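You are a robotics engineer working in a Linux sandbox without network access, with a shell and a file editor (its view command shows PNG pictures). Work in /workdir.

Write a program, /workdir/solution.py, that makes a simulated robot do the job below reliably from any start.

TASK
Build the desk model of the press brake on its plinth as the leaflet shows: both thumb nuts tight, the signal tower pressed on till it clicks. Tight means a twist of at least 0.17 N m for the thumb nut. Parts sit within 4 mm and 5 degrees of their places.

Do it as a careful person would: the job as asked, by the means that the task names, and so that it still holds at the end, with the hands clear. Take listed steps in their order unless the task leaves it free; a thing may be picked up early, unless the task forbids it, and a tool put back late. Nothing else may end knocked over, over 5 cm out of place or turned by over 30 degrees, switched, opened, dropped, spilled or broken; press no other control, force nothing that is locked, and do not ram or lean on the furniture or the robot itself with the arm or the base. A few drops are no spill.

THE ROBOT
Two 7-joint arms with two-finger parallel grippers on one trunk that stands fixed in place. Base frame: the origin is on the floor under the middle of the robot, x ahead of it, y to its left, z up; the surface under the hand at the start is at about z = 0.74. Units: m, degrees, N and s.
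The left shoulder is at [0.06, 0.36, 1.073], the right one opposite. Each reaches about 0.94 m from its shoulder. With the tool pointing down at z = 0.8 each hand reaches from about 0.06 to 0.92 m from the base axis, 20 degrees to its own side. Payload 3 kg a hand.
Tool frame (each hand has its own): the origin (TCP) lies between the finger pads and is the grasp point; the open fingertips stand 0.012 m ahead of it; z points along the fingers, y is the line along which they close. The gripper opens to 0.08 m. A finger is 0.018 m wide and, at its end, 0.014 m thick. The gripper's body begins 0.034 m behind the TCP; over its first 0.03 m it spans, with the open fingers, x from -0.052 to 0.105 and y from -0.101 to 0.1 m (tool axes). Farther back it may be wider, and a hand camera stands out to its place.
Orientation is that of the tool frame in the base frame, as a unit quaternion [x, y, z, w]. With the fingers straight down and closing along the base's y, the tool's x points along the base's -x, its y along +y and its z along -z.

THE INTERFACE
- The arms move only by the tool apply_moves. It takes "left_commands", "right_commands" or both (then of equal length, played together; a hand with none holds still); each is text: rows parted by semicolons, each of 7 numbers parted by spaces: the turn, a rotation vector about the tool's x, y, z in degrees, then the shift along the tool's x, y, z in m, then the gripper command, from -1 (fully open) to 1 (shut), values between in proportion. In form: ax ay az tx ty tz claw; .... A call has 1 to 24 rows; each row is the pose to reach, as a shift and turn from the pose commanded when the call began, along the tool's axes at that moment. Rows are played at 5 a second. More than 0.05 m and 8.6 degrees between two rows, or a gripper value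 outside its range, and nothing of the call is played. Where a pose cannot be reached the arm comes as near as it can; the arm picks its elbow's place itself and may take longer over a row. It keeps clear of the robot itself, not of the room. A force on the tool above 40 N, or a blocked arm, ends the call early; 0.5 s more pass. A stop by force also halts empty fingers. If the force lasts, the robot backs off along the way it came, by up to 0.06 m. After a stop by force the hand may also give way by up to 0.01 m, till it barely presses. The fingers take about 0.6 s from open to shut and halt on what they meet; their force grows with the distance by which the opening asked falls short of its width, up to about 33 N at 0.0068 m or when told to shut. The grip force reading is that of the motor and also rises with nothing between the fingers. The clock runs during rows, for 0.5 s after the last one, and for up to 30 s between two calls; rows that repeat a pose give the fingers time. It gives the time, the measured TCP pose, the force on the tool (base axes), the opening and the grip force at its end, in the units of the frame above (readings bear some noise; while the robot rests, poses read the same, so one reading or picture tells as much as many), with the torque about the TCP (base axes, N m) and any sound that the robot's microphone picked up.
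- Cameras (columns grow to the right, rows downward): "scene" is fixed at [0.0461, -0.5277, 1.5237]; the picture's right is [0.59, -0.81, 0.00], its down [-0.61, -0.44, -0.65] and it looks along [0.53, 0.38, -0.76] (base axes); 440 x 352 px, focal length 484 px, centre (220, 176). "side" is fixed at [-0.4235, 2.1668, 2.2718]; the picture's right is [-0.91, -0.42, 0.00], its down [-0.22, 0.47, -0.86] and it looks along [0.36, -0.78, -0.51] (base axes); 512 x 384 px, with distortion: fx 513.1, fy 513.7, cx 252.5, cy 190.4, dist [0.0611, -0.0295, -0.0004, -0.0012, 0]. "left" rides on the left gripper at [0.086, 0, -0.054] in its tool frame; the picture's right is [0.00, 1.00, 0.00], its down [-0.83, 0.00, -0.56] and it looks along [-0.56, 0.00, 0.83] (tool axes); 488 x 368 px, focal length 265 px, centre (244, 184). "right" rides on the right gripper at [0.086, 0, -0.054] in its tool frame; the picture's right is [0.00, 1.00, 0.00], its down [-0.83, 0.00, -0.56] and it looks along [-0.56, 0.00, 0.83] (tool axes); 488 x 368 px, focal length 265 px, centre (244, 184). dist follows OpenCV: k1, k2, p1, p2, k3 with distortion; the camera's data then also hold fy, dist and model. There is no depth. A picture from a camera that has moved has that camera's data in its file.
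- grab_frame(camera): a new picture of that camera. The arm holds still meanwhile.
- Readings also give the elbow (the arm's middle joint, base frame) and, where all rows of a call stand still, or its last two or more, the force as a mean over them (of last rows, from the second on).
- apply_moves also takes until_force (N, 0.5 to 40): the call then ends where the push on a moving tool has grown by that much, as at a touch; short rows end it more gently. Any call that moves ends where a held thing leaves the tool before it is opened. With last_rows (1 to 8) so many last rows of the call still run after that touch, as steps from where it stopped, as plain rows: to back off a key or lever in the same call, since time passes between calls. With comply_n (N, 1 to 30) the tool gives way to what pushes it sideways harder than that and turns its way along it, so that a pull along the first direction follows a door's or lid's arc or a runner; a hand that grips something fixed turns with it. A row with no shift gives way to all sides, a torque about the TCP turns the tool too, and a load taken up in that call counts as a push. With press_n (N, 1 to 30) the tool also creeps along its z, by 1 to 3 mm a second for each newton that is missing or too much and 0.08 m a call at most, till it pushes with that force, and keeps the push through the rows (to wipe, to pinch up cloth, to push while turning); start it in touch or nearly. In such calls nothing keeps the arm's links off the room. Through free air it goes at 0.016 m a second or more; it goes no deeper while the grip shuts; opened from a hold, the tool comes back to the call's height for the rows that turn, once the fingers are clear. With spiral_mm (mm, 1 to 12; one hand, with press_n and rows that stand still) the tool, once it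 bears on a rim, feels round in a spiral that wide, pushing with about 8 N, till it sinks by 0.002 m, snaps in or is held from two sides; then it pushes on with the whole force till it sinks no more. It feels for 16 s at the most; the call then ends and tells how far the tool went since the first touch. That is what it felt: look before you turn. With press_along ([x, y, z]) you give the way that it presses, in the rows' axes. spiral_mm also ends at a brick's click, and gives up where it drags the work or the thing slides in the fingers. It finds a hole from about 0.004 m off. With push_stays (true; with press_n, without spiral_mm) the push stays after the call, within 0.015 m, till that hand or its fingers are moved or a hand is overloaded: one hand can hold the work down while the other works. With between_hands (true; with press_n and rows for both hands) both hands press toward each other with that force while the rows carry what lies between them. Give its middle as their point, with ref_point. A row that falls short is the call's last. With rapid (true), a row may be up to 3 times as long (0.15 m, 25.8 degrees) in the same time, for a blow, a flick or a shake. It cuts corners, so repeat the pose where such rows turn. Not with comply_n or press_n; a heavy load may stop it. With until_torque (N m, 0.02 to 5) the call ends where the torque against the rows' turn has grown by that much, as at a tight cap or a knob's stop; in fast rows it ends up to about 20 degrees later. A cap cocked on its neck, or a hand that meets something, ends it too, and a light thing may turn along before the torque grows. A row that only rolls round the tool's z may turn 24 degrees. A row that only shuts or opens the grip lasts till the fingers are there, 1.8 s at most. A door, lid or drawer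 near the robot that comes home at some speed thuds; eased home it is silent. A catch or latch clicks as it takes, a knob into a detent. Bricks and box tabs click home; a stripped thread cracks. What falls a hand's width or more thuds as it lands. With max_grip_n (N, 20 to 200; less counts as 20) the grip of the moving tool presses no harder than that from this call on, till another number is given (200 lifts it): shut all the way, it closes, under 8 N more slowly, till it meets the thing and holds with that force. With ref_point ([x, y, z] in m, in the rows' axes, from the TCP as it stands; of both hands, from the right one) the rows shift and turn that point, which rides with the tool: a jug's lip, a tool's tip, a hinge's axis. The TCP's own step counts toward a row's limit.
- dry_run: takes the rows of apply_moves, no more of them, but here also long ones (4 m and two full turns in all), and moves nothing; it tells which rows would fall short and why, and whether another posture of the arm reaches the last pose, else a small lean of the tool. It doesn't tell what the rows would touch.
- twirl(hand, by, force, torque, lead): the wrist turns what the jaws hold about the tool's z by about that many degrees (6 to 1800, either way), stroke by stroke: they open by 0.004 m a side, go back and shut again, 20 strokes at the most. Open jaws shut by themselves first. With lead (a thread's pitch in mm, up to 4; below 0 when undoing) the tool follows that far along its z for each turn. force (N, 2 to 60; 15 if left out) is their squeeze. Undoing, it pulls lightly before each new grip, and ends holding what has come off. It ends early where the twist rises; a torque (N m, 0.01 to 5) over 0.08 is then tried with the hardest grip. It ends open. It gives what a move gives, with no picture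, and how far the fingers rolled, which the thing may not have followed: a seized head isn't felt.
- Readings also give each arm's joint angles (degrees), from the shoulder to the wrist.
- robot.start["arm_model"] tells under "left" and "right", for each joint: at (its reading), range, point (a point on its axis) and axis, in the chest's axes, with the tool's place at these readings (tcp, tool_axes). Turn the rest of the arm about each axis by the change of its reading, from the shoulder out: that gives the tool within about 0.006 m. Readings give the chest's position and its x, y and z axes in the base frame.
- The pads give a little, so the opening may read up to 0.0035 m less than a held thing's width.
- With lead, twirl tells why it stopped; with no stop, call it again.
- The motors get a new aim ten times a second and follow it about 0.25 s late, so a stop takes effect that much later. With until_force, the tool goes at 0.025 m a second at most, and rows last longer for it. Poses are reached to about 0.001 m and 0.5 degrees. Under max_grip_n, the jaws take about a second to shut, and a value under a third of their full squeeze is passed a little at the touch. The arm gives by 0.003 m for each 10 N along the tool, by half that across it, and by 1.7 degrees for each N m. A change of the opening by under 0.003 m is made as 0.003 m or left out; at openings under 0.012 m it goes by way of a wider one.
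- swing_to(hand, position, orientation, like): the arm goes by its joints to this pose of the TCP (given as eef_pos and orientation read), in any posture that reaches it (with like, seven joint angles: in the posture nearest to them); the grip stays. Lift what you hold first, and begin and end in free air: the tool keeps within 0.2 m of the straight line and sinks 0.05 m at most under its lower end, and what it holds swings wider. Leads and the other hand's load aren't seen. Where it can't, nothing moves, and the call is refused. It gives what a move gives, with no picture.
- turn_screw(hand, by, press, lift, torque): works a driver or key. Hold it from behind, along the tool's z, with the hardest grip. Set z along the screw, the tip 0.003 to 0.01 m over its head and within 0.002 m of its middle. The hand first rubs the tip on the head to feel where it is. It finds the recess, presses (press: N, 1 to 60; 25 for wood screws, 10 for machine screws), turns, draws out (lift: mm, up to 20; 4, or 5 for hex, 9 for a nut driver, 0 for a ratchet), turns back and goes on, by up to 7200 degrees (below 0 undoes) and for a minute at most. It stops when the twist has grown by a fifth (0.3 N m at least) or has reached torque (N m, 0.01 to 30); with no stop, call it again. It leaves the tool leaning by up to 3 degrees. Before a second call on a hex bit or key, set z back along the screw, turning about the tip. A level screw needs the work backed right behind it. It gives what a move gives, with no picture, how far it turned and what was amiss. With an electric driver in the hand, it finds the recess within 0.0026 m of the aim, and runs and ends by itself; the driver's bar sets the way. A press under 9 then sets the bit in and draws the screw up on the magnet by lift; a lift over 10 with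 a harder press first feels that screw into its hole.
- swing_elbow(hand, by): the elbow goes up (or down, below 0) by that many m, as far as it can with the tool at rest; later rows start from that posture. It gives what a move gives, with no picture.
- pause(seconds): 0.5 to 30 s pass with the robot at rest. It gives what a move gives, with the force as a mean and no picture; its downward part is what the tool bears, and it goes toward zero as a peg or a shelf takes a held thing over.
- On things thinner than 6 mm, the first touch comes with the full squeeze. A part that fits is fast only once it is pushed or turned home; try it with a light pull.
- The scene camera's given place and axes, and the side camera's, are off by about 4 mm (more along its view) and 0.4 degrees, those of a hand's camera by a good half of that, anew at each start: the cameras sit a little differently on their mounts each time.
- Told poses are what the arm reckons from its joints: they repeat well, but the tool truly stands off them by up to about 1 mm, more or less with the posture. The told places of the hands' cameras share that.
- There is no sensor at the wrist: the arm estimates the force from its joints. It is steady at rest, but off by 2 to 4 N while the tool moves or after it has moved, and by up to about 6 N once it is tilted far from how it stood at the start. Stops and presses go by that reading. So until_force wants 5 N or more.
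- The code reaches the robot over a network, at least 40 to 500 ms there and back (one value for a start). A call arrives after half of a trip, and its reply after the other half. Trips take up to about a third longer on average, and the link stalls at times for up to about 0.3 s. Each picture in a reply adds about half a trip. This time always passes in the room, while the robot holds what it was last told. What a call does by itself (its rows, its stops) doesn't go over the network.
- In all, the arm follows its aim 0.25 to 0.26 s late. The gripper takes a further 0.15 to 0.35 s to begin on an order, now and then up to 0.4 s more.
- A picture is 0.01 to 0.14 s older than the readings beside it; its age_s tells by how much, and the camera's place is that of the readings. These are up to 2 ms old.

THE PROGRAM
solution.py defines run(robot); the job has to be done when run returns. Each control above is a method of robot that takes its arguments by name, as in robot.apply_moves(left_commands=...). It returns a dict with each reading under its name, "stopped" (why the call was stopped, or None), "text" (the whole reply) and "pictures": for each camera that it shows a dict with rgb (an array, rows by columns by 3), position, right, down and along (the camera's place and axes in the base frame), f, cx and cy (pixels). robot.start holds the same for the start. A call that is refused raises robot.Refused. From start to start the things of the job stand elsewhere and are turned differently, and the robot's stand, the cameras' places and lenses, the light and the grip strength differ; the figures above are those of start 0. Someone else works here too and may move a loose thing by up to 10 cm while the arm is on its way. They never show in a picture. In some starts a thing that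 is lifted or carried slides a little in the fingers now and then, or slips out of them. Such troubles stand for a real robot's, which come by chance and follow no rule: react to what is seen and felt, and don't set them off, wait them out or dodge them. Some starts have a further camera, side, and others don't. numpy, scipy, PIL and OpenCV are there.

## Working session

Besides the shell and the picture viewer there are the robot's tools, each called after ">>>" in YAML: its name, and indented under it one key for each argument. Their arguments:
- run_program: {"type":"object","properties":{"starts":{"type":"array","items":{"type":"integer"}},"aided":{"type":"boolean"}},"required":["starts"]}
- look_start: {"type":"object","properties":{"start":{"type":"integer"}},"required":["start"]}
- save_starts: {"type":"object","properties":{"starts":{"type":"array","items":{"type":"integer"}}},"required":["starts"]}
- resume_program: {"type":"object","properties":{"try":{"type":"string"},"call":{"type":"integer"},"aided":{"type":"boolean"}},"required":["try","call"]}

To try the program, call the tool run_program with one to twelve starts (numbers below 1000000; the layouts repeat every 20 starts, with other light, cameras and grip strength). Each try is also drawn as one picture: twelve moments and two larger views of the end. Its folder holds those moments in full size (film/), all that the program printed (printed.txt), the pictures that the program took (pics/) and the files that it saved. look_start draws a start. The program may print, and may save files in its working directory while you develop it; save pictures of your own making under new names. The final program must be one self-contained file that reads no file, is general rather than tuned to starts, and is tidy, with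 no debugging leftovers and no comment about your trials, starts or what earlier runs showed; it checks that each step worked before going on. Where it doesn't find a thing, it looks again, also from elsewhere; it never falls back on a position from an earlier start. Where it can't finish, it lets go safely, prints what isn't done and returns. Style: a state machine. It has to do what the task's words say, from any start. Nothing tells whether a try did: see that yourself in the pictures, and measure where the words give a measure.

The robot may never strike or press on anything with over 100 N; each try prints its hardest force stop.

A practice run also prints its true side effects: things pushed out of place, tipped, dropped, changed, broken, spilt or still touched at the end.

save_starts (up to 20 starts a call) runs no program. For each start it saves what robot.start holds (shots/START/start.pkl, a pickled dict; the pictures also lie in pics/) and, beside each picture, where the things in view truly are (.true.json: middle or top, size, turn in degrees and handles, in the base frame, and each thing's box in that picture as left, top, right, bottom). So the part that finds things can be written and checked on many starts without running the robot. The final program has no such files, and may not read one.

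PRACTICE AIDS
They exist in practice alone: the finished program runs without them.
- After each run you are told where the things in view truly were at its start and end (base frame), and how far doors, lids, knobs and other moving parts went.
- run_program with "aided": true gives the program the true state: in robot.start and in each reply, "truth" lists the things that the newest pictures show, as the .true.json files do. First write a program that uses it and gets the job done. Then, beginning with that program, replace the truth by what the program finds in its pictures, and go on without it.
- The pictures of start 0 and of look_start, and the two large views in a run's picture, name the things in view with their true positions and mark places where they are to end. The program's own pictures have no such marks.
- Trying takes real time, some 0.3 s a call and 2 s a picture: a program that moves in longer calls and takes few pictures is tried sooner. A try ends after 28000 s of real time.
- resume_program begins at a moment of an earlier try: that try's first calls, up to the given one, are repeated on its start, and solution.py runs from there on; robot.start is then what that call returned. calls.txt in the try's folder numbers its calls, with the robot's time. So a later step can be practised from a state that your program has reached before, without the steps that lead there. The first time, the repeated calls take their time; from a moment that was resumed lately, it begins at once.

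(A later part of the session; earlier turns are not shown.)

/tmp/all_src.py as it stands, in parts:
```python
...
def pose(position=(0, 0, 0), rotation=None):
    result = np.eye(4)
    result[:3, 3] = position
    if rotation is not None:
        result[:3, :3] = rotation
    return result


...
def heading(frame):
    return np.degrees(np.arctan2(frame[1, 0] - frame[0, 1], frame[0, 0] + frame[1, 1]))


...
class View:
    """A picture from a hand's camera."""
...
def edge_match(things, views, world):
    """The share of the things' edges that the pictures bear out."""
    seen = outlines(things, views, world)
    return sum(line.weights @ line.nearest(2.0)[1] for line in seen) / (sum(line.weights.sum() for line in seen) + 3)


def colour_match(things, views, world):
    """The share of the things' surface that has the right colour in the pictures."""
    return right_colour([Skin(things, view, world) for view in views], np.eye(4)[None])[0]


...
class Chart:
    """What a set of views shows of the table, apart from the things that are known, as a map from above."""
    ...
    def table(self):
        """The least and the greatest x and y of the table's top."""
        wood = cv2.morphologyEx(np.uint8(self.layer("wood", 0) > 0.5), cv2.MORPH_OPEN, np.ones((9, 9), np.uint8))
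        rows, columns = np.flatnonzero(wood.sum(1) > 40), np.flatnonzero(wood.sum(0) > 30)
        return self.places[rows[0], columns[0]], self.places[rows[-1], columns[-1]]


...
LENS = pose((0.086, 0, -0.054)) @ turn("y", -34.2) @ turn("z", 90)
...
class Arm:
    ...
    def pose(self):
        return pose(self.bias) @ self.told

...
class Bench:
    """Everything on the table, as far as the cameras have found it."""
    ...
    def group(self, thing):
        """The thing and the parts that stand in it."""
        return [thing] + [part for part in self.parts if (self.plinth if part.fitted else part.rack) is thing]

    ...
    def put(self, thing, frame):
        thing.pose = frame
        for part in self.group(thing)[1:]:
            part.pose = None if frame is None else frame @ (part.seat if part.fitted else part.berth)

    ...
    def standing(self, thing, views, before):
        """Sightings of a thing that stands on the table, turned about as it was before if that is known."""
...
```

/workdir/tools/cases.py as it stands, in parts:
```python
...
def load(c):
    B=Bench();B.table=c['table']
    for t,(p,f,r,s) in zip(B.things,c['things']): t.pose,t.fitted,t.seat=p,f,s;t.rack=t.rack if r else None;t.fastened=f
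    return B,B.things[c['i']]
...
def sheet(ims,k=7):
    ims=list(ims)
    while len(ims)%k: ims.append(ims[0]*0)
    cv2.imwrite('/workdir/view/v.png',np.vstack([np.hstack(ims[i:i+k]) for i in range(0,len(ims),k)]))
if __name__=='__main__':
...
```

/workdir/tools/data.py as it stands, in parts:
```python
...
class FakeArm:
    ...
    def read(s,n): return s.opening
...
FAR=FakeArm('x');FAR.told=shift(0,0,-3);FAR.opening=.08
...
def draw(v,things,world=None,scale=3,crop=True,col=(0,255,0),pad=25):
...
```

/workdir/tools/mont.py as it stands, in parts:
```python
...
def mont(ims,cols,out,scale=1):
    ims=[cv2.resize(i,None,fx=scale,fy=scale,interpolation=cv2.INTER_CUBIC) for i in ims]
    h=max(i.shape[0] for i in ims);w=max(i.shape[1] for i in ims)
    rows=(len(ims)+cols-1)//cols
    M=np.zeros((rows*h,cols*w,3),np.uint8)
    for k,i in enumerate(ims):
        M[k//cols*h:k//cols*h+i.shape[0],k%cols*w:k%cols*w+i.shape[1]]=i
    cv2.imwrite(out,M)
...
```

>>> run_program:
  starts: [220,221,222,223,224,225,226,227,228,229,230,231]

```text
start 220: the program ran to its end; ended at 1104 s after 516 calls; force stops 0; side effects: none; picture: runs/024_start220/film.png
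truly, at the start (base frame, m): model plinth middle [0.579, -0.025, 0.749], turned -84.0 degrees; model bed middle [0.63, 0.24, 0.772], turned -112.0 degrees; model die middle [0.756, -0.07, 0.748], turned 115.0 degrees; model back gauge middle [0.577, 0.261, 0.774], turned -112.0 degrees; side frame middle [0.627, -0.225, 0.815], turned -87.0 degrees; side frame middle [0.629, -0.275, 0.815], turned -87.0 degrees; tie bar middle [0.677, 0.221, 0.762], turned -112.0 degrees; model ram middle [0.722, 0.203, 0.775], turned -112.0 degrees; drive housing middle [0.441, -0.096, 0.76], turned -165.0 degrees; drive housing middle [0.463, 0.026, 0.76], turned -114.0 degrees; top cover middle [0.48, -0.341, 0.754], turned 159.0 degrees; fence post middle [0.611, -0.364, 0.796], turned -87.0 degrees; fence post middle [0.675, -0.361, 0.796], turned -87.0 degrees; fence panel middle [0.641, -0.321, 0.781], turned -87.0 degrees; thumb nut middle [0.475, -0.26, 0.747], turned -46.0 degrees; thumb nut middle [0.748, -0.377, 0.747], turned 77.0 degrees
truly, at the end (base frame, m): model plinth middle [0.579, -0.025, 0.749], turned -84.0 degrees; model bed middle [0.549, -0.044, 0.772], turned 96.0 degrees; model die middle [0.55, -0.044, 0.794], turned -84.0 degrees; model back gauge middle [0.585, -0.041, 0.774], turned -84.0 degrees; side frame middle [0.582, 0.021, 0.815], turned -84.0 degrees; side frame middle [0.595, -0.102, 0.815], turned -84.0 degrees; tie bar middle [0.625, -0.037, 0.859], turned 96.0 degrees; model ram middle [0.55, -0.044, 0.846], turned 96.0 degrees; drive housing middle [0.54, -0.004, 0.857], turned -84.0 degrees; drive housing middle [0.548, -0.086, 0.857], turned -84.0 degrees; top cover middle [0.591, -0.04, 0.892], turned 96.0 degrees; fence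 post middle [0.606, 0.068, 0.797], turned 21.0 degrees; fence post middle [0.531, 0.06, 0.797], turned -127.0 degrees; fence panel middle [0.569, 0.065, 0.806], turned -84.0 degrees; thumb nut middle [0.585, 0.021, 0.888], turned -65.0 degrees; thumb nut middle [0.598, -0.102, 0.888], turned -65.0 degrees
The model is built.

start 221: the program ran to its end; ended at 1369 s after 551 calls; force stops 0; side effects: none; picture: runs/024_start221/film.png
truly, at the start (base frame, m): model plinth middle [0.573, -0.079, 0.749], turned 134.0 degrees; model bed middle [0.571, 0.188, 0.772], turned -110.0 degrees; model die middle [0.37, -0.057, 0.748], turned 76.0 degrees; model back gauge middle [0.517, 0.208, 0.774], turned -110.0 degrees; side frame middle [0.556, -0.297, 0.815], turned -84.0 degrees; side frame middle [0.561, -0.347, 0.815], turned -84.0 degrees; tie bar middle [0.618, 0.17, 0.762], turned -110.0 degrees; model ram middle [0.664, 0.153, 0.775], turned -110.0 degrees; drive housing middle [0.419, 0.183, 0.76], turned 69.0 degrees; drive housing middle [0.344, 0.168, 0.76], turned 69.0 degrees; top cover middle [0.406, -0.426, 0.754], turned -131.0 degrees; fence post middle [0.548, -0.437, 0.796], turned -84.0 degrees; fence post middle [0.612, -0.43, 0.796], turned -84.0 degrees; fence panel middle [0.575, -0.392, 0.781], turned -84.0 degrees; thumb nut middle [0.695, -0.27, 0.747], turned -131.0 degrees; thumb nut middle [0.428, 0.012, 0.747], turned 91.0 degrees
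truly, at the end (base frame, m): model plinth middle [0.573, -0.079, 0.749], turned 134.0 degrees; model bed middle [0.585, -0.046, 0.772], turned 134.0 degrees; model die middle [0.585, -0.046, 0.794], turned -46.0 degrees; model back gauge middle [0.559, -0.071, 0.774], turned 134.0 degrees; side frame middle [0.6, -0.117, 0.815], turned 134.0 degrees; side frame middle [0.513, -0.028, 0.815], turned 134.0 degrees; tie bar middle [0.53, -0.098, 0.859], turned 134.0 degrees; model ram middle [0.584, -0.047, 0.846], turned 134.0 degrees; drive housing middle [0.617, -0.072, 0.857], turned 134.0 degrees; drive housing middle [0.56, -0.013, 0.857], turned 134.0 degrees; top cover middle [0.554, -0.075, 0.892], turned 134.0 degrees; fence post middle [0.609, -0.169, 0.797], turned -121.0 degrees; fence post middle [0.664, -0.116, 0.797], turned 44.0 degrees; fence panel middle [0.637, -0.142, 0.806], turned -45.0 degrees; thumb nut middle [0.597, -0.119, 0.888], turned -129.0 degrees; thumb nut middle [0.511, -0.03, 0.888], turned 101.0 degrees
The model is built.

start 222: the program ran to its end; ended at 1234 s after 496 calls; force stops 0; side effects: none; picture: runs/024_start222/film.png
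truly, at the start (base frame, m): model plinth middle [0.63, -0.026, 0.749], turned 173.0 degrees; model bed middle [0.727, 0.289, 0.772], turned -96.0 degrees; model die middle [0.564, 0.247, 0.748], turned 16.0 degrees; model back gauge middle [0.671, 0.295, 0.774], turned -96.0 degrees; side frame middle [0.726, -0.173, 0.815], turned -90.0 degrees; side frame middle [0.726, -0.223, 0.815], turned -90.0 degrees; tie bar middle [0.777, 0.283, 0.762], turned -96.0 degrees; model ram middle [0.826, 0.278, 0.775], turned -96.0 degrees; drive housing middle [0.611, -0.19, 0.76], turned 116.0 degrees; drive housing middle [0.535, -0.191, 0.76], turned -97.0 degrees; top cover middle [0.558, -0.282, 0.754], turned 175.0 degrees; fence post middle [0.703, -0.312, 0.796], turned -90.0 degrees; fence post middle [0.767, -0.312, 0.796], turned -90.0 degrees; fence panel middle [0.735, -0.27, 0.781], turned -90.0 degrees; thumb nut middle [0.532, -0.141, 0.747], turned 108.0 degrees; thumb nut middle [0.889, -0.307, 0.747], turned -166.0 degrees
truly, at the end (base frame, m): model plinth middle [0.63, -0.026, 0.749], turned 173.0 degrees; model bed middle [0.618, 0.008, 0.772], turned 173.0 degrees; model die middle [0.618, 0.007, 0.794], turned -7.0 degrees; model back gauge middle [0.614, -0.028, 0.774], turned 173.0 degrees; side frame middle [0.675, -0.038, 0.815], turned 173.0 degrees; side frame middle [0.552, -0.024, 0.815], turned 173.0 degrees; tie bar middle [0.609, -0.067, 0.859], turned 173.0 degrees; model ram middle [0.618, 0.007, 0.846], turned 173.0 degrees; drive housing middle [0.66, 0.008, 0.857], turned 173.0 degrees; drive housing middle [0.579, 0.018, 0.857], turned 173.0 degrees; top cover middle [0.612, -0.034, 0.892], turned 174.0 degrees; fence post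 middle [0.715, -0.072, 0.797], turned -81.0 degrees; fence post middle [0.724, 0.003, 0.797], turned 83.0 degrees; fence panel middle [0.72, -0.035, 0.806], turned -8.0 degrees; thumb nut middle [0.552, -0.027, 0.888], turned 2.0 degrees; thumb nut middle [0.675, -0.041, 0.888], turned 146.0 degrees
The model is built.

start 223: the program ran to its end; ended at 1240 s after 562 calls; force stops 0; side effects: none; picture: runs/024_start223/film.png
truly, at the start (base frame, m): model plinth middle [0.804, -0.03, 0.749], turned 11.0 degrees; model bed middle [0.743, 0.218, 0.772], turned -91.0 degrees; model die middle [0.605, 0.28, 0.748], turned 48.0 degrees; model back gauge middle [0.686, 0.219, 0.774], turned -91.0 degrees; side frame middle [0.798, -0.225, 0.815], turned -105.0 degrees; side frame middle [0.785, -0.273, 0.815], turned -105.0 degrees; tie bar middle [0.793, 0.217, 0.762], turned -91.0 degrees; model ram middle [0.842, 0.216, 0.775], turned -91.0 degrees; drive housing middle [0.742, -0.149, 0.76], turned -12.0 degrees; drive housing middle [0.61, -0.094, 0.76], turned -1.0 degrees; top cover middle [0.607, -0.332, 0.754], turned 81.0 degrees; fence post middle [0.74, -0.353, 0.796], turned -105.0 degrees; fence post middle [0.802, -0.369, 0.796], turned -105.0 degrees; fence panel middle [0.782, -0.32, 0.781], turned -105.0 degrees; thumb nut middle [0.811, 0.087, 0.747], turned 110.0 degrees; thumb nut middle [0.571, -0.138, 0.747], turned -115.0 degrees
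truly, at the end (base frame, m): model plinth middle [0.693, -0.067, 0.749], turned 8.0 degrees; model bed middle [0.714, -0.097, 0.772], turned 8.0 degrees; model die middle [0.714, -0.097, 0.794], turned 8.0 degrees; model back gauge middle [0.709, -0.061, 0.774], turned 8.0 degrees; side frame middle [0.769, -0.049, 0.815], turned 8.0 degrees; side frame middle [0.647, -0.067, 0.815], turned 8.0 degrees; tie bar middle [0.703, -0.021, 0.859], turned 8.0 degrees; model ram middle [0.714, -0.095, 0.846], turned 8.0 degrees; drive housing middle [0.755, -0.095, 0.857], turned 8.0 degrees; drive housing middle [0.674, -0.107, 0.857], turned 8.0 degrees; top cover middle [0.708, -0.054, 0.892], turned -171.0 degrees; fence post middle [0.599, -0.045, 0.797], turned -110.0 degrees; fence post middle [0.61, -0.12, 0.797], turned -96.0 degrees; fence panel middle [0.605, -0.082, 0.806], turned 9.0 degrees; thumb nut middle [0.769, -0.046, 0.888], turned 114.0 degrees; thumb nut middle [0.646, -0.064, 0.888], turned -69.0 degrees
The model is built.

start 224: the program ran to its end; ended at 99 s after 60 calls; force stops 0; side effects: none; picture: runs/024_start224/film.png
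truly, at the start (base frame, m): model plinth middle [0.669, -0.057, 0.749], turned 95.0 degrees; model bed middle [0.638, 0.264, 0.772], turned -111.0 degrees; model die middle [0.474, 0.282, 0.748], turned 143.0 degrees; model back gauge middle [0.585, 0.284, 0.774], turned -111.0 degrees; side frame middle [0.7, -0.219, 0.815], turned -85.0 degrees; side frame middle [0.704, -0.269, 0.815], turned -85.0 degrees; tie bar middle [0.684, 0.246, 0.762], turned -111.0 degrees; model ram middle [0.731, 0.228, 0.775], turned -111.0 degrees; drive housing middle [0.439, 0.023, 0.76], turned 120.0 degrees; drive housing middle [0.49, 0.167, 0.76], turned 38.0 degrees; top cover middle [0.513, -0.466, 0.754], turned -146.0 degrees; fence post middle [0.689, -0.359, 0.796], turned -85.0 degrees; fence post middle [0.753, -0.354, 0.796], turned -85.0 degrees; fence panel middle [0.717, -0.315, 0.781], turned -85.0 degrees; thumb nut middle [0.772, 0.037, 0.747], turned 25.0 degrees; thumb nut middle [0.47, -0.041, 0.747], turned 71.0 degrees
truly, at the end (base frame, m): model plinth middle [0.669, -0.057, 0.749], turned 95.0 degrees; model bed middle [0.638, 0.264, 0.772], turned -111.0 degrees; model die middle [0.474, 0.282, 0.748], turned 143.0 degrees; model back gauge middle [0.585, 0.284, 0.774], turned -111.0 degrees; side frame middle [0.7, -0.219, 0.815], turned -85.0 degrees; side frame middle [0.704, -0.269, 0.815], turned -85.0 degrees; tie bar middle [0.684, 0.246, 0.762], turned -111.0 degrees; model ram middle [0.731, 0.228, 0.775], turned -111.0 degrees; drive housing middle [0.439, 0.023, 0.76], turned 120.0 degrees; drive housing middle [0.49, 0.167, 0.76], turned 38.0 degrees; top cover middle [0.513, -0.466, 0.754], turned -146.0 degrees; fence post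 middle [0.689, -0.359, 0.796], turned -85.0 degrees; fence post middle [0.753, -0.354, 0.796], turned -85.0 degrees; fence panel middle [0.717, -0.315, 0.781], turned -85.0 degrees; thumb nut middle [0.772, 0.037, 0.747], turned 25.0 degrees; thumb nut middle [0.47, -0.041, 0.747], turned 71.0 degrees
Not done: back gauge, bed, die, side frame, side frame, ram, tie bar, drive housing, drive housing, top cover, thumb nut, thumb nut, fence post, fence post, signal tower, fence panel

start 225: the program ran to its end; ended at 1201 s after 562 calls; force stops 0; side effects: none; picture: runs/024_start225/film.png
truly, at the start (base frame, m): model plinth middle [0.664, 0.049, 0.749], turned -159.0 degrees; model bed middle [0.675, 0.345, 0.772], turned -121.0 degrees; model die middle [0.474, 0.167, 0.748], turned -100.0 degrees; model back gauge middle [0.627, 0.375, 0.774], turned -121.0 degrees; side frame middle [0.744, -0.14, 0.815], turned -96.0 degrees; side frame middle [0.738, -0.189, 0.815], turned -96.0 degrees; tie bar middle [0.718, 0.319, 0.762], turned -121.0 degrees; model ram middle [0.76, 0.293, 0.775], turned -121.0 degrees; drive housing middle [0.53, 0.235, 0.76], turned -137.0 degrees; drive housing middle [0.49, 0.082, 0.76], turned -134.0 degrees; top cover middle [0.578, -0.143, 0.754], turned -86.0 degrees; fence post middle [0.706, -0.275, 0.796], turned -96.0 degrees; fence post middle [0.769, -0.282, 0.796], turned -96.0 degrees; fence panel middle [0.742, -0.237, 0.781], turned -96.0 degrees; thumb nut middle [0.455, -0.12, 0.747], turned 67.0 degrees; thumb nut middle [0.466, -0.216, 0.747], turned -25.0 degrees
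truly, at the end (base frame, m): model plinth middle [0.601, 0.033, 0.749], turned -157.0 degrees; model bed middle [0.574, 0.056, 0.772], turned -157.0 degrees; model die middle [0.573, 0.056, 0.794], turned -157.0 degrees; model back gauge middle [0.588, 0.023, 0.774], turned -156.0 degrees; side frame middle [0.646, 0.045, 0.815], turned -157.0 degrees; side frame middle [0.533, -0.004, 0.815], turned -157.0 degrees; tie bar middle [0.603, -0.014, 0.859], turned -157.0 degrees; model ram middle [0.574, 0.055, 0.846], turned -157.0 degrees; drive housing middle [0.609, 0.077, 0.857], turned -157.0 degrees; drive housing middle [0.534, 0.044, 0.857], turned -157.0 degrees; top cover middle [0.59, 0.017, 0.892], turned -156.0 degrees; fence post middle [0.698, 0.035, 0.797], turned -52.0 degrees; fence post middle [0.668, 0.105, 0.797], turned 114.0 degrees; fence panel middle [0.683, 0.07, 0.806], turned 23.0 degrees; thumb nut middle [0.647, 0.042, 0.888], turned -4.0 degrees; thumb nut middle [0.534, -0.007, 0.888], turned -54.0 degrees
The model is built.

start 226: the program ran to its end; ended at 1175 s after 492 calls; force stops 0; side effects: none; picture: runs/024_start226/film.png
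truly, at the start (base frame, m): model plinth middle [0.662, -0.015, 0.749], turned 91.0 degrees; model bed middle [0.644, 0.237, 0.772], turned -72.0 degrees; model die middle [0.508, -0.19, 0.748], turned -148.0 degrees; model back gauge middle [0.59, 0.219, 0.774], turned -72.0 degrees; side frame middle [0.676, -0.224, 0.815], turned -90.0 degrees; side frame middle [0.676, -0.274, 0.815], turned -90.0 degrees; tie bar middle [0.691, 0.253, 0.762], turned -72.0 degrees; model ram middle [0.738, 0.269, 0.775], turned -72.0 degrees; drive housing middle [0.779, 0.086, 0.76], turned 88.0 degrees; drive housing middle [0.809, 0.015, 0.76], turned -83.0 degrees; top cover middle [0.49, -0.349, 0.754], turned -108.0 degrees; fence post middle [0.653, -0.362, 0.796], turned -90.0 degrees; fence post middle [0.717, -0.362, 0.796], turned -90.0 degrees; fence panel middle [0.685, -0.32, 0.781], turned -90.0 degrees; thumb nut middle [0.772, -0.095, 0.747], turned -6.0 degrees; thumb nut middle [0.788, -0.412, 0.747], turned -166.0 degrees
truly, at the end (base frame, m): model plinth middle [0.662, -0.015, 0.749], turned 91.0 degrees; model bed middle [0.694, 0.002, 0.772], turned -89.0 degrees; model die middle [0.694, 0.002, 0.794], turned 91.0 degrees; model back gauge middle [0.658, 0.001, 0.774], turned 91.0 degrees; side frame middle [0.654, 0.063, 0.815], turned 90.0 degrees; side frame middle [0.656, -0.061, 0.815], turned 91.0 degrees; tie bar middle [0.618, 0.001, 0.859], turned -89.0 degrees; model ram middle [0.693, 0.001, 0.846], turned -89.0 degrees; drive housing middle [0.699, 0.043, 0.857], turned 91.0 degrees; drive housing middle [0.7, -0.039, 0.857], turned 91.0 degrees; top cover middle [0.652, 0.002, 0.892], turned -88.0 degrees; fence post middle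 [0.628, -0.105, 0.797], turned -164.0 degrees; fence post middle [0.704, -0.104, 0.797], turned 14.0 degrees; fence panel middle [0.665, -0.105, 0.806], turned -89.0 degrees; thumb nut middle [0.651, 0.063, 0.888], turned 169.0 degrees; thumb nut middle [0.653, -0.061, 0.888], turned 171.0 degrees
The model is built.

start 227: the program ran to its end; ended at 1545 s after 665 calls; force stops 0; side effects: none; picture: runs/024_start227/film.png
truly, at the start (base frame, m): model plinth middle [0.661, 0.113, 0.749], turned 170.0 degrees; model bed middle [0.654, 0.314, 0.772], turned -101.0 degrees; model die middle [0.488, -0.024, 0.748], turned -106.0 degrees; model back gauge middle [0.598, 0.325, 0.774], turned -101.0 degrees; side frame middle [0.695, -0.115, 0.815], turned -99.0 degrees; side frame middle [0.687, -0.164, 0.815], turned -99.0 degrees; tie bar middle [0.703, 0.304, 0.762], turned -101.0 degrees; model ram middle [0.751, 0.294, 0.775], turned -101.0 degrees; drive housing middle [0.6, -0.001, 0.76], turned -51.0 degrees; drive housing middle [0.445, 0.227, 0.76], turned -91.0 degrees; top cover middle [0.494, -0.176, 0.754], turned -142.0 degrees; fence post middle [0.651, -0.248, 0.796], turned -99.0 degrees; fence post middle [0.714, -0.258, 0.796], turned -99.0 degrees; fence panel middle [0.689, -0.211, 0.781], turned -99.0 degrees; thumb nut middle [0.426, -0.079, 0.747], turned -129.0 degrees; thumb nut middle [0.509, 0.209, 0.747], turned -18.0 degrees
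truly, at the end (base frame, m): model plinth middle [0.587, 0.095, 0.749], turned 172.0 degrees; model bed middle [0.575, 0.129, 0.772], turned 172.0 degrees; model die middle [0.575, 0.129, 0.794], turned 172.0 degrees; model back gauge middle [0.571, 0.094, 0.774], turned 172.0 degrees; side frame middle [0.632, 0.082, 0.815], turned 172.0 degrees; side frame middle [0.509, 0.099, 0.815], turned 172.0 degrees; tie bar middle [0.565, 0.054, 0.859], turned 172.0 degrees; model ram middle [0.575, 0.128, 0.846], turned 172.0 degrees; drive housing middle [0.617, 0.129, 0.857], turned 172.0 degrees; drive housing middle [0.536, 0.14, 0.857], turned 172.0 degrees; top cover middle [0.571, 0.088, 0.892], turned -7.0 degrees; fence post middle [0.671, 0.047, 0.797], turned 63.0 degrees; fence post middle [0.681, 0.123, 0.797], turned 69.0 degrees; fence panel middle [0.676, 0.085, 0.806], turned -7.0 degrees; thumb nut middle [0.631, 0.079, 0.888], turned -147.0 degrees; thumb nut middle [0.508, 0.096, 0.888], turned 51.0 degrees
The model is built.

start 228: the program ran to its end; ended at 1128 s after 500 calls; force stops 0; side effects: none; picture: runs/024_start228/film.png
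truly, at the start (base frame, m): model plinth middle [0.708, 0.023, 0.749], turned -88.0 degrees; model bed middle [0.722, 0.263, 0.772], turned -103.0 degrees; model die middle [0.531, 0.209, 0.748], turned -118.0 degrees; model back gauge middle [0.667, 0.276, 0.774], turned -103.0 degrees; side frame middle [0.775, -0.196, 0.815], turned -103.0 degrees; side frame middle [0.764, -0.245, 0.815], turned -103.0 degrees; tie bar middle [0.771, 0.252, 0.762], turned -103.0 degrees; model ram middle [0.819, 0.241, 0.775], turned -103.0 degrees; drive housing middle [0.823, -0.033, 0.76], turned -179.0 degrees; drive housing middle [0.505, -0.113, 0.76], turned 116.0 degrees; top cover middle [0.632, -0.368, 0.754], turned 101.0 degrees; fence post middle [0.722, -0.326, 0.796], turned -103.0 degrees; fence post middle [0.784, -0.34, 0.796], turned -103.0 degrees; fence panel middle [0.762, -0.292, 0.781], turned -103.0 degrees; thumb nut middle [0.587, -0.166, 0.747], turned -45.0 degrees; thumb nut middle [0.594, 0.187, 0.747], turned 80.0 degrees
truly, at the end (base frame, m): model plinth middle [0.681, -0.013, 0.749], turned -87.0 degrees; model bed middle [0.65, -0.03, 0.772], turned 93.0 degrees; model die middle [0.65, -0.03, 0.794], turned 93.0 degrees; model back gauge middle [0.686, -0.028, 0.774], turned -87.0 degrees; side frame middle [0.693, -0.09, 0.815], turned -88.0 degrees; side frame middle [0.686, 0.033, 0.815], turned -87.0 degrees; tie bar middle [0.726, -0.027, 0.859], turned 93.0 degrees; model ram middle [0.651, -0.03, 0.846], turned 93.0 degrees; drive housing middle [0.643, 0.01, 0.857], turned -87.0 degrees; drive housing middle [0.647, -0.072, 0.857], turned -87.0 degrees; top cover middle [0.693, -0.028, 0.892], turned 93.0 degrees; fence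 post middle [0.713, 0.079, 0.797], turned -162.0 degrees; fence post middle [0.637, 0.075, 0.797], turned -147.0 degrees; fence panel middle [0.675, 0.076, 0.806], turned -87.0 degrees; thumb nut middle [0.696, -0.09, 0.888], turned -94.0 degrees; thumb nut middle [0.689, 0.033, 0.888], turned 58.0 degrees
The model is built.

start 229: the program ran to its end; ended at 1068 s after 502 calls; force stops 0; side effects: none; picture: runs/024_start229/film.png
truly, at the start (base frame, m): model plinth middle [0.682, 0.009, 0.749], turned 97.0 degrees; model bed middle [0.686, 0.3, 0.772], turned -83.0 degrees; model die middle [0.522, 0.079, 0.748], turned -159.0 degrees; model back gauge middle [0.63, 0.294, 0.774], turned -83.0 degrees; side frame middle [0.761, -0.187, 0.815], turned -89.0 degrees; side frame middle [0.761, -0.237, 0.815], turned -89.0 degrees; tie bar middle [0.736, 0.306, 0.762], turned -83.0 degrees; model ram middle [0.785, 0.312, 0.775], turned -83.0 degrees; drive housing middle [0.538, -0.14, 0.76], turned -154.0 degrees; drive housing middle [0.5, -0.004, 0.76], turned -116.0 degrees; top cover middle [0.578, -0.351, 0.754], turned 151.0 degrees; fence post middle [0.74, -0.326, 0.796], turned -89.0 degrees; fence post middle [0.804, -0.325, 0.796], turned -89.0 degrees; fence panel middle [0.771, -0.283, 0.781], turned -89.0 degrees; thumb nut middle [0.532, 0.159, 0.747], turned -166.0 degrees; thumb nut middle [0.788, -0.043, 0.747], turned 89.0 degrees
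truly, at the end (base frame, m): model plinth middle [0.682, 0.009, 0.749], turned 97.0 degrees; model bed middle [0.712, 0.028, 0.772], turned -83.0 degrees; model die middle [0.713, 0.029, 0.794], turned 97.0 degrees; model back gauge middle [0.677, 0.024, 0.774], turned 97.0 degrees; side frame middle [0.681, -0.038, 0.815], turned 97.0 degrees; side frame middle [0.666, 0.086, 0.815], turned 96.0 degrees; tie bar middle [0.637, 0.02, 0.859], turned -83.0 degrees; model ram middle [0.712, 0.028, 0.846], turned -83.0 degrees; drive housing middle [0.722, -0.012, 0.857], turned 97.0 degrees; drive housing middle [0.712, 0.07, 0.857], turned 97.0 degrees; top cover middle [0.671, 0.024, 0.892], turned 97.0 degrees; fence post middle [0.657, -0.085, 0.797], turned -158.0 degrees; fence post middle [0.733, -0.076, 0.797], turned 13.0 degrees; fence panel middle [0.695, -0.08, 0.806], turned 97.0 degrees; thumb nut middle [0.663, 0.086, 0.888], turned 179.0 degrees; thumb nut middle [0.678, -0.038, 0.888], turned 75.0 degrees
The model is built.

start 230: the program ran to its end; ended at 1141 s after 509 calls; force stops 0; side effects: none; picture: runs/024_start230/film.png
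truly, at the start (base frame, m): model plinth middle [0.682, 0.004, 0.749], turned -61.0 degrees; model bed middle [0.635, 0.255, 0.772], turned -90.0 degrees; model die middle [0.478, 0.182, 0.748], turned 62.0 degrees; model back gauge middle [0.578, 0.255, 0.774], turned -90.0 degrees; side frame middle [0.668, -0.177, 0.815], turned -102.0 degrees; side frame middle [0.657, -0.226, 0.815], turned -102.0 degrees; tie bar middle [0.685, 0.255, 0.762], turned -90.0 degrees; model ram middle [0.734, 0.255, 0.775], turned -90.0 degrees; drive housing middle [0.507, 0.021, 0.76], turned -161.0 degrees; drive housing middle [0.456, -0.014, 0.76], turned -64.0 degrees; top cover middle [0.482, -0.139, 0.754], turned 166.0 degrees; fence post middle [0.616, -0.308, 0.796], turned -102.0 degrees; fence post middle [0.679, -0.321, 0.796], turned -102.0 degrees; fence panel middle [0.656, -0.274, 0.781], turned -102.0 degrees; thumb nut middle [0.443, -0.229, 0.747], turned 94.0 degrees; thumb nut middle [0.634, -0.399, 0.747], turned 142.0 degrees
truly, at the end (base frame, m): model plinth middle [0.682, 0.004, 0.749], turned -61.0 degrees; model bed middle [0.662, -0.026, 0.772], turned -61.0 degrees; model die middle [0.662, -0.026, 0.794], turned -61.0 degrees; model back gauge middle [0.694, -0.009, 0.774], turned -61.0 degrees; side frame middle [0.727, -0.061, 0.815], turned -61.0 degrees; side frame middle [0.667, 0.047, 0.815], turned -61.0 degrees; tie bar middle [0.729, 0.011, 0.859], turned -61.0 degrees; model ram middle [0.663, -0.025, 0.846], turned -61.0 degrees; drive housing middle [0.638, 0.007, 0.857], turned -61.0 degrees; drive housing middle [0.678, -0.064, 0.857], turned -61.0 degrees; top cover middle [0.699, -0.005, 0.892], turned 120.0 degrees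; fence post middle [0.67, 0.1, 0.797], turned 30.0 degrees; fence post middle [0.604, 0.063, 0.797], turned -165.0 degrees; fence panel middle [0.637, 0.081, 0.806], turned -60.0 degrees; thumb nut middle [0.669, 0.049, 0.888], turned 90.0 degrees; thumb nut middle [0.729, -0.059, 0.888], turned 74.0 degrees
The model is built.

start 231: the program ran to its end; ended at 546 s after 294 calls; force stops 0; side effects: none; picture: runs/024_start231/film.png
truly, at the start (base frame, m): model plinth middle [0.597, 0.01, 0.749], turned -90.0 degrees; model bed middle [0.599, 0.301, 0.772], turned -116.0 degrees; model die middle [0.493, 0.063, 0.748], turned 91.0 degrees; model back gauge middle [0.548, 0.326, 0.774], turned -116.0 degrees; side frame middle [0.626, -0.186, 0.815], turned -97.0 degrees; side frame middle [0.619, -0.236, 0.815], turned -97.0 degrees; tie bar middle [0.644, 0.28, 0.762], turned -116.0 degrees; model ram middle [0.688, 0.258, 0.775], turned -116.0 degrees; drive housing middle [0.414, -0.101, 0.76], turned -154.0 degrees; drive housing middle [0.711, -0.052, 0.76], turned 66.0 degrees; top cover middle [0.442, -0.326, 0.754], turned -128.0 degrees; fence post middle [0.585, -0.32, 0.796], turned -97.0 degrees; fence post middle [0.649, -0.329, 0.796], turned -97.0 degrees; fence panel middle [0.622, -0.283, 0.781], turned -97.0 degrees; thumb nut middle [0.422, 0.019, 0.747], turned 77.0 degrees; thumb nut middle [0.387, -0.22, 0.747], turned 117.0 degrees
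truly, at the end (base frame, m): model plinth middle [0.597, 0.01, 0.749], turned -90.0 degrees; model bed middle [0.599, 0.301, 0.772], turned -116.0 degrees; model die middle [0.493, 0.063, 0.748], turned 91.0 degrees; model back gauge middle [0.548, 0.326, 0.774], turned -116.0 degrees; side frame middle [0.626, -0.186, 0.815], turned -97.0 degrees; side frame middle [0.619, -0.236, 0.815], turned -97.0 degrees; tie bar middle [0.644, 0.28, 0.762], turned -116.0 degrees; model ram middle [0.688, 0.258, 0.775], turned -116.0 degrees; drive housing middle [0.414, -0.101, 0.76], turned -154.0 degrees; drive housing middle [0.711, -0.052, 0.76], turned 66.0 degrees; top cover middle [0.442, -0.326, 0.754], turned -128.0 degrees; fence post middle [0.585, -0.32, 0.796], turned -97.0 degrees; fence post middle [0.649, -0.329, 0.796], turned -97.0 degrees; fence panel middle [0.622, -0.283, 0.781], turned -97.0 degrees; thumb nut middle [0.422, 0.019, 0.747], turned 77.0 degrees; thumb nut middle [0.387, -0.22, 0.747], turned 117.0 degrees
Not done: back gauge, bed, die, side frame, side frame, ram, tie bar, drive housing, drive housing, top cover, thumb nut, thumb nut, fence post, fence post, signal tower, fence panel
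```

```bash
cd /workdir; ls runs/024_start224 runs/024_start224/pics | head -70; ls runs/024_start231/pics | wc -l; ls tools; ls shots | head -80 | tr '\n' ' '
```

```text
runs/024_start224:
calls.txt
film
film.png
pics
printed.txt
solution.py

runs/024_start224/pics:
000_left.json
000_left.png
000_right.json
000_right.png
000_scene.json
000_scene.png
000_side.json
000_side.png
005_left.json
005_left.png
007_left.json
007_left.png
010_left.json
010_left.png
012_left.json
012_left.png
016_right.json
016_right.png
018_right.json
018_right.png
021_right.json
021_right.png
023_right.json
023_right.png
030_left.json
030_left.png
033_left.json
033_left.png
035_left.json
035_left.png
037_left.json
037_left.png
041_right.json
041_right.png
043_right.json
043_right.png
046_right.json
046_right.png
048_right.json
048_right.png
055_left.json
055_left.png
058_left.json
058_left.png
060_left.json
060_left.png
062_left.json
062_left.png
066_right.json
066_right.png
068_right.json
068_right.png
071_right.json
071_right.png
073_right.json
073_right.png
214
aims.py
appr.py
cal0.py
cases.py
data.py
dims.py
ec.py
ed.py
fallplan.py
geo.py
holds.py
hunt.py
hv.py
ins.py
insp.py
layouts.py
leaf.py
lg.py
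mock.py
mont.py
partview.py
plantest.py
realhunt.py
realplan.py
regrasp.py
seg.sh
shape.py
sim.py
st.py
vw.py
0 1 10 11 12 13 14 15 16 17 18 19 2 3 4 5 6 7 8 9 
```

View /workdir/runs/024_start224/film.png

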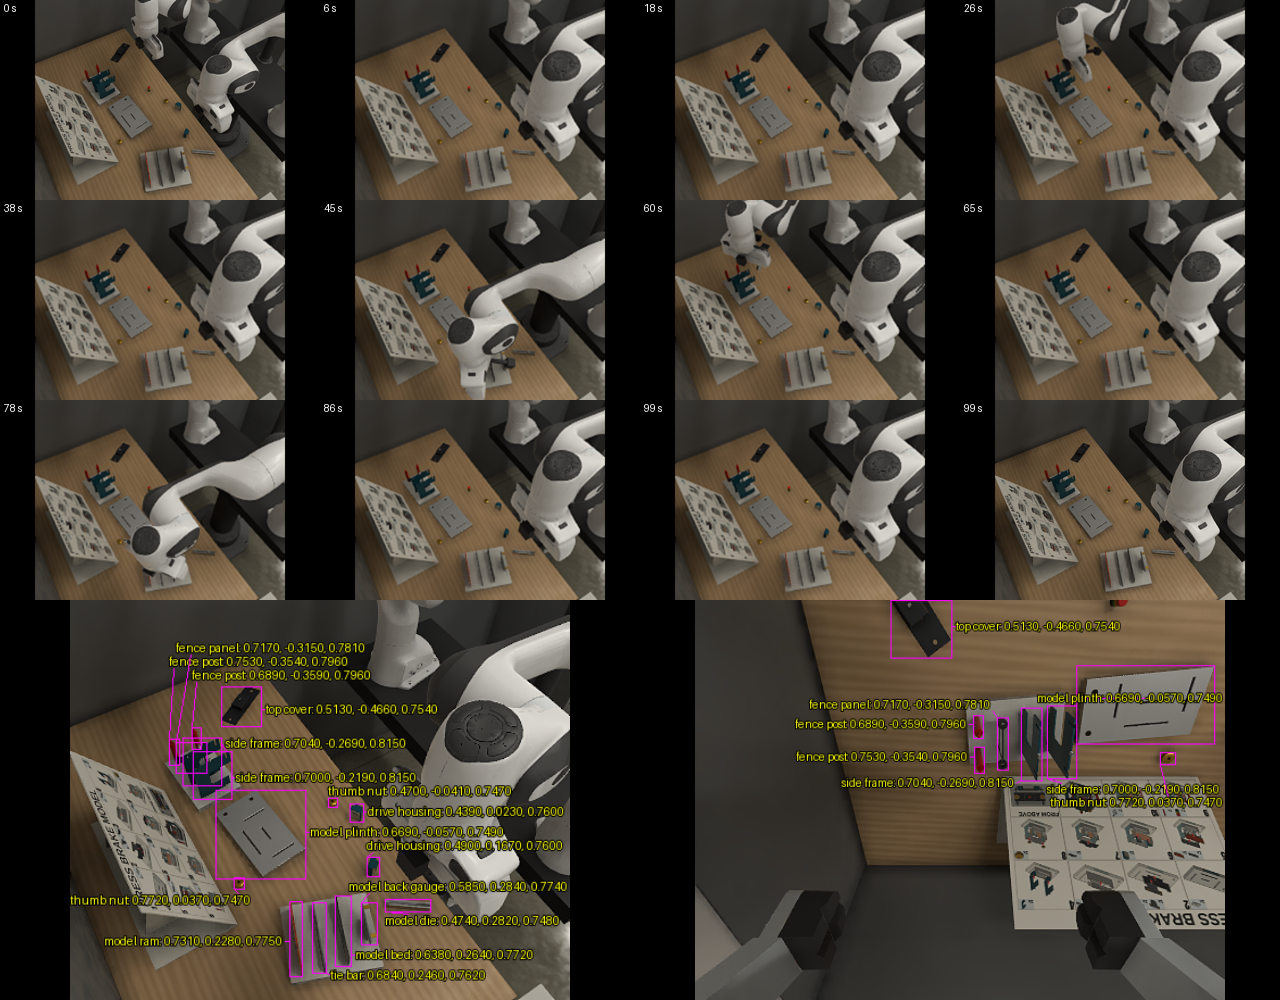

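```bash
cd /workdir && cat tools/data.py; cat tools/mont.py; cat runs/024_start224/pics/005_left.json; head -30 runs/024_start224/calls.txt | cut -c1-250; cat dev/hooks.py | head -80
```

```text
import sys,pickle,types,glob
sys.path[:0]=['/workdir/tools']
from mont import mont
_src=''.join(open(f).read()+'\n\n' for f in sorted(glob.glob('/workdir/src/*.py')))
open('/tmp/all_src.py','w').write(_src)
exec(compile(_src,'/tmp/all_src.py','exec'))
np.set_printoptions(precision=2,suppress=True,linewidth=170)
class FakeArm:
    def __init__(s,side): s.side=side;s.bias=np.zeros(3);s.mount=np.eye(4);s.woods=[]
    def read(s,n): return s.opening
    pose=property(lambda s:pose(s.bias)@s.told)
FAR=FakeArm('x');FAR.told=shift(0,0,-3);FAR.opening=.08
def views_of(f):
    arms={k:FakeArm(k) for k in('left','right')};V=[]
    for p in pickle.load(open(f,'rb')):
        a=arms[p['side']];a.told=p['tool'];a.opening=p['opening'];v=View(p,a,FAR);v.tag=p['tag'];v.truth=p['truth'];v.rgb=p['rgb'];V.append(v)
    return V,arms
NAMES={'model plinth':PLINTH,'model bed':BED,'model die':DIE,'model back gauge':GAUGE,'side frame':FRAME,'tie bar':TIE_BAR,'model ram':RAM,'drive housing':HOUSING,'top cover':COVER,'fence post':POST,'fence panel':PANEL,'thumb nut':NUT}
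def true_things(T):
    out=[]
    for t in T:
        k=NAMES[t['name']];th=Thing(k);th.pose=pose(t['centre'])@turn('z',t['yaw']+90*(k in(FRAME,PANEL)))@pose(-k.middle);out.append(th)
    return out
def draw(v,things,world=None,scale=3,crop=True,col=(0,255,0),pad=25):
    world=world or things
    im=(255*np.clip(v.rgb/np.percentile(v.rgb,99.5),0,1)**.7).astype(np.uint8)
    im=np.ascontiguousarray(cv2.resize(im,None,fx=scale,fy=scale,interpolation=cv2.INTER_CUBIC)[...,::-1]);U=[]
    for t in things:
        eye=apply(inverse(t.pose),v.camera[:3,3]);d=np.linalg.norm(eye-t.kind.middle)
        P=apply(t.pose,np.vstack([p.edges(eye,d/v.focal*2.5)[0] for p in t.kind.prisms]));P=P[v.shows(P,world)]
        uv=(v.project(P)+.5)*scale-.5;U.append(uv)
        for u,w in np.round(uv).astype(int): im[w,u]=col;im[w-1,u]=col
    U=np.vstack(U)
    if crop and len(U):
        a=np.maximum(U.min(0)-pad,0).astype(int);b=(U.max(0)+pad).astype(int);im=im[a[1]:b[1],a[0]:b[0]]
    return im
import sys,cv2,numpy as np
def mont(ims,cols,out,scale=1):
    ims=[cv2.resize(i,None,fx=scale,fy=scale,interpolation=cv2.INTER_CUBIC) for i in ims]
    h=max(i.shape[0] for i in ims);w=max(i.shape[1] for i in ims)
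    rows=(len(ims)+cols-1)//cols
    M=np.zeros((rows*h,cols*w,3),np.uint8)
    for k,i in enumerate(ims):
        M[k//cols*h:k//cols*h+i.shape[0],k%cols*w:k%cols*w+i.shape[1]]=i
    cv2.imwrite(out,M)
if __name__=='__main__':
    out,cols,scale=sys.argv[1],int(sys.argv[2]),float(sys.argv[3])
    mont([cv2.imread(f) for f in sys.argv[4:]],cols,out,scale)
{"position": [0.5044, 0.3303, 1.1322], "right": [0.0048, 1.0, 0.0043], "down": [0.9869, -0.0055, 0.1614], "along": [0.1614, 0.0035, -0.9869], "f": 264.9, "cx": 244.0, "cy": 184.0, "age_s": 0.022}1 2.8 s apply_moves
2 5.7 s apply_moves
3 8.1 s apply_moves
4 8.2 s grab_frame
5 10.5 s apply_moves
6 10.5 s grab_frame
7 13.0 s apply_moves
8 13.1 s grab_frame
9 15.1 s apply_moves
10 15.2 s grab_frame
11 18.5 s apply_moves
12 20.8 s apply_moves
13 20.9 s grab_frame
14 23.2 s apply_moves
15 23.2 s grab_frame
16 25.7 s apply_moves
17 25.8 s grab_frame
18 27.8 s apply_moves
19 27.9 s grab_frame
20 31.1 s apply_moves
21 38.3 s apply_moves
22 39.9 s apply_moves
23 42.3 s apply_moves
24 42.3 s grab_frame
25 44.6 s apply_moves
26 44.6 s grab_frame
27 46.9 s apply_moves
28 47.0 s grab_frame
29 49.2 s apply_moves
30 49.3 s grab_frame


# ================================================================ development hooks
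import pickle as _pk, time as _time, sys as _sys, types as _types, copy as _copy, io as _io, base64 as _b64, zlib as _zl
cv2.setNumThreads(1)
np.set_printoptions(precision=2, suppress=True, linewidth=200)
_LOG = open('log.txt', 'w'); _D = _types.SimpleNamespace(n=0, job=None, views=0, truth=None, clock=0, depth=0, state=None)
_K = np.array([1e3, 1e3, 1e3, 57.3, 57.3, 57.3])
def _log(*a): print(*a, file=_LOG, flush=True)
class _P(_pk.Pickler):
    def persistent_id(s, o):
        if isinstance(o, _Spy): return ('robot', '')
        if isinstance(o, Kind): return ('g', [k for k, v in _G.items() if v is o][0])
        if isinstance(o, Enum): return (type(o).__name__, o.name)
        if isinstance(o, type) and _G.get(o.__name__) is o: return ('g', o.__name__)
class _U(_pk.Unpickler):
    def persistent_load(s, p): return _D.robot if p[0] == 'robot' else _G[p[1]] if p[0] == 'g' else _G[p[0]][p[1]]
_G = globals()
def _dumps(o):
    b = _io.BytesIO(); _P(b).dump(o); return b.getvalue()
class _Spy:
    def __init__(s, r): s.r = r; s.start = r.start; s.Refused = r.Refused
    def __getattr__(s, name):
        def call(**k):
            _D.n += 1
            try: r = getattr(s.r, name)(**k)
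            except s.Refused as e: _log('   REFUSED', name, e); raise
            _D.truth = r.pop('truth', None) or _D.truth
            if name == 'grab_frame':
                _D.views += 1
                with open('views.pkl', 'ab') as f: _pk.dump(dict(pic=r['pictures'][k['camera']], side=k['camera'], job=_dumps(_D.job), truth=_D.truth, state=_D.state, n=_D.views), f)
                _log('   #%d view %d %s' % (_D.n, _D.views, k['camera'])); return r
            side = k.get('hand') or ('left' if 'left_commands' in k else 'right'); _D.clock = r.get('clock', _D.clock)
            ex = [l[:400] for l in r['text'].split('\n') if not l.startswith(('left_', 'right_', 'left joints', 'right joints', 'chest', 'clock', 'stops so'))]
            if name == 'dry_run': _log('   dry', ex); return r
            _log('   #%d %.0fs %s' % (_D.n, _D.clock, side[0]), {a: b for a, b in k.items() if 'commands' not in a and a != 'hand'} or '', np.array(r[side + '_eef_pos']) * 1e3, 'F', np.array(r[side + '_force']), 'Mz', r[side + '_moment'][2], 'o %.1f g %.0f' % (r[side + '_opening'] * 1e3, r[side + '_grip_force']), *ex)
            return r
        return call
def _truth_err(t):
    if not _D.truth or t.pose is None: return ''
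    c = [u for u in _D.truth if u['name'].endswith(t.kind.name)]
    if not c: return ''
    u = min(c, key=lambda u: np.linalg.norm(u['centre'] - t.middle))
    return 'truth-est %s yaw %.0f tilt %s' % (t.pose[:3, :3].T @ (u['centre'] - t.middle) * 1e3, wrap(u['yaw'] + 90 * (t.kind in (FRAME, PANEL)) - heading(t.pose), t.kind.symmetry or .01), u['tilt'])
_align = align
def align(things, views, world, bounds, *a, **k):
    p = things[0].pose; r = _align(things, views, world, bounds, *a, **k)
    if not _D.depth: _log('     align', things[0].kind.name, len(things), offset(inverse(p) @ things[0].pose) * _K, 'e %.2f c %.2f' % (edge_match(things, views, world), colour_match(things, views, world)), _truth_err(things[0]))
    return r
def _quiet(f, say):
    def g(*a, **k):
        _D.depth += 1; t = _time.process_time(); r = f(*a, **k); _D.depth -= 1; _log('    ', say(r, *a), '%.1fs' % (_time.process_time() - t)); return r
    return g
Bench.search = _quiet(Bench.search, lambda r, b, t, v, *a: 'search %s %s' % (t.kind.name, (t.middle, round(heading(t.pose)), t.pose[2, :3], round(b.match(b.group(t), v), 2), _truth_err(t)) if r else None))
calibrate = _quiet(calibrate, lambda r, arms, *a: 'calibrate %s %s' % (r, [str(np.r_[offset(x.mount) * _K, x.bias * 1e3]) for x in arms]))
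_play = Arm.play
def _play2(s, poses, **k):
    r = _play(s, poses, **k); _log('        err', (s.pose - poses[-1])[:3, 3] * 1e3, 'q', np.round(s.read('joint angles')).astype(int), 'elb', np.array(s.read('elbow')), '' if r else 'NOT ARRIVED'); return r
Arm.play = _play2
def _wrap(name):
    f = getattr(Job, name)
    def g(s):
        _D.job = s; _D.state = name; p = s.plan
        if name == 'choose' and _STOP(s): name2 = 'finish'; _log('STOP'); open('ck_%d.pkl' % _D.n, 'wb').write(_dumps(s)); return State.FINISH
        if name in ('choose', 'aim', 'finish', 'tighten', 'press', 'search'): open('ck_%d.pkl' % _D.n, 'wb').write(_dumps(s))
        d = ''
        if name == 'approach': d = '%s %s %s cost %.1f pitch %.0f grip %s w %.0f up %s' % (p.purpose.name, p.part.kind.name, p.arm.side, p.cost, lean(p.start @ p.reach @ DOWN), p.grip[:3, 3] * 1e3, p.width * 1e3, p.start[2, :3])
        elif name == 'search': d = s.sought.kind.name
        elif p and name != 'choose': d = p.part.kind.name
        _log(name.upper(), d, '@%d t=%.0f cpu=%.0f' % (_D.n, _D.clock, _time.process_time()))
        return f(s)
    setattr(Job, name, g)
for _s in State:
    if _s.name != 'DONE': _wrap(_s.name.lower())
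_STOP = lambda job: False
_CK = None
def run(robot):
    _D.robot = r = _Spy(robot)
    if _CK:
        _D.n = _CK[0]; job = _U(_io.BytesIO(_zl.decompress(_b64.b64decode(_CK[1])))).load(); state = State[_CK[2]]
```

```bash
cd /workdir && cat > tools/pics.py <<'E'
exec(open('/workdir/tools/data.py').read())
import json
def views_pics(run,lo=0,hi=None):
    arms={k:FakeArm(k) for k in('left','right')};V=[]
    fs=sorted([f for f in glob.glob(f'/workdir/runs/{run}/pics/*.json') if not f.split('/')[-1].startswith('000') and 'true' not in f],key=lambda f:int(f.split('/')[-1].split('_')[0]))
    for f in fs[lo:hi]:
        p=json.load(open(f));p['rgb']=cv2.imread(f[:-5]+'.png')[...,::-1].copy();side=f[:-5].split('_')[-1]
        a=arms[side];ax=np.array([p['right'],p['down'],p['along']]).T
        a.told=pose(p['position'],Rotation.from_matrix(ax).as_matrix())@inverse(LENS);a.opening=.08
        v=View(p,a,FAR);v.rgb=p['rgb'];v.file=f[:-5]+'.png';V.append(v)
    return V,arms
E
cat > /tmp/t224.py <<'E'
exec(open('/workdir/tools/pics.py').read())
run=sys.argv[1]
V,arms=views_pics(run,0,8)
for a in arms.values(): print(np.array(a.woods))
b=Bench();b.table=Chart(V,[]).table();print(b.table)
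for t in [b.plinth,*b.racks,b.leaflet]:
    S=list(b.standing(t,V,None))
    print(t.kind.name,[(round(s,2),p[:2,3],round(heading(p))) for s,p in S])
    b.put(t,max(S,key=itemgetter(0))[1]);print('  e',edge_match(b.group(t),V,b.things),'c',colour_match(b.group(t),V,b.things))
pal=np.array([(60,120,180),(128,128,128),(255,255,255),(30,30,30),(160,160,0),(0,255,0),(0,0,255),(0,255,255),(200,230,255)])
ims=[]
for v in V:
    m=np.full((*v.colours.shape[:2],3),(255,0,255),np.uint8)
    for i in (8,0,1,2,3,4,5,6,7): m[v.colours[...,i]]=pal[i]
    ims+= [draw(v,[t for t in b.things if t.pose is not None],scale=1,crop=False),m]
mont(ims,4,'/workdir/view/v.png')
E
python /tmp/t224.py 024_start224
```

```text
[[0.23 0.38 4.62]
 [0.23 0.38 4.63]
 [0.23 0.38 4.61]
 [0.23 0.37 4.74]]
[[0.17 0.25 4.23]
 [0.11 0.25 4.11]
 [0.17 0.24 4.16]
 [0.24 0.24 4.32]]
(array([0.4 , 0.03]), array([1.09, 0.56]))
plinth [(np.float64(0.26), array([0.64, 0.29]), 69), (np.float64(0.28), array([0.64, 0.29]), -111), (np.float64(0.26), array([0.63, 0.26]), -111), (np.float64(0.23), array([0.63, 0.28]), 70), (np.float64(0.22), array([0.69, 0.27]), -21), (np.float64(0.22), array([0.67, 0.28]), 159)]
  e 0.362019578216553 c 0.7774171054870491
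rack of plates [(np.float64(0.23), array([0.92, 0.08]), 172), (np.float64(0.21), array([0.95, 0.08]), 105), (np.float64(0.28), array([0.95, 0.04]), 92)]
  e 0.3929525914571695 c 0.7221074980870268
rack of frames [(np.float64(0.05), array([0.7 , 0.52]), -46), (np.float64(0.04), array([0.7 , 0.51]), -33), (np.float64(0.03), array([0.66, 0.51]), -25)]
  e 0.19099355107760457 c 0.28298818446388646
leaflet [(np.float64(0.07), array([0.9 , 0.39]), -66), (np.float64(0.07), array([0.87, 0.48]), -76), (np.float64(0.09), array([0.89, 0.52]), -88)]
  e 0.20741262538347793 c 0.41585625040368696
```

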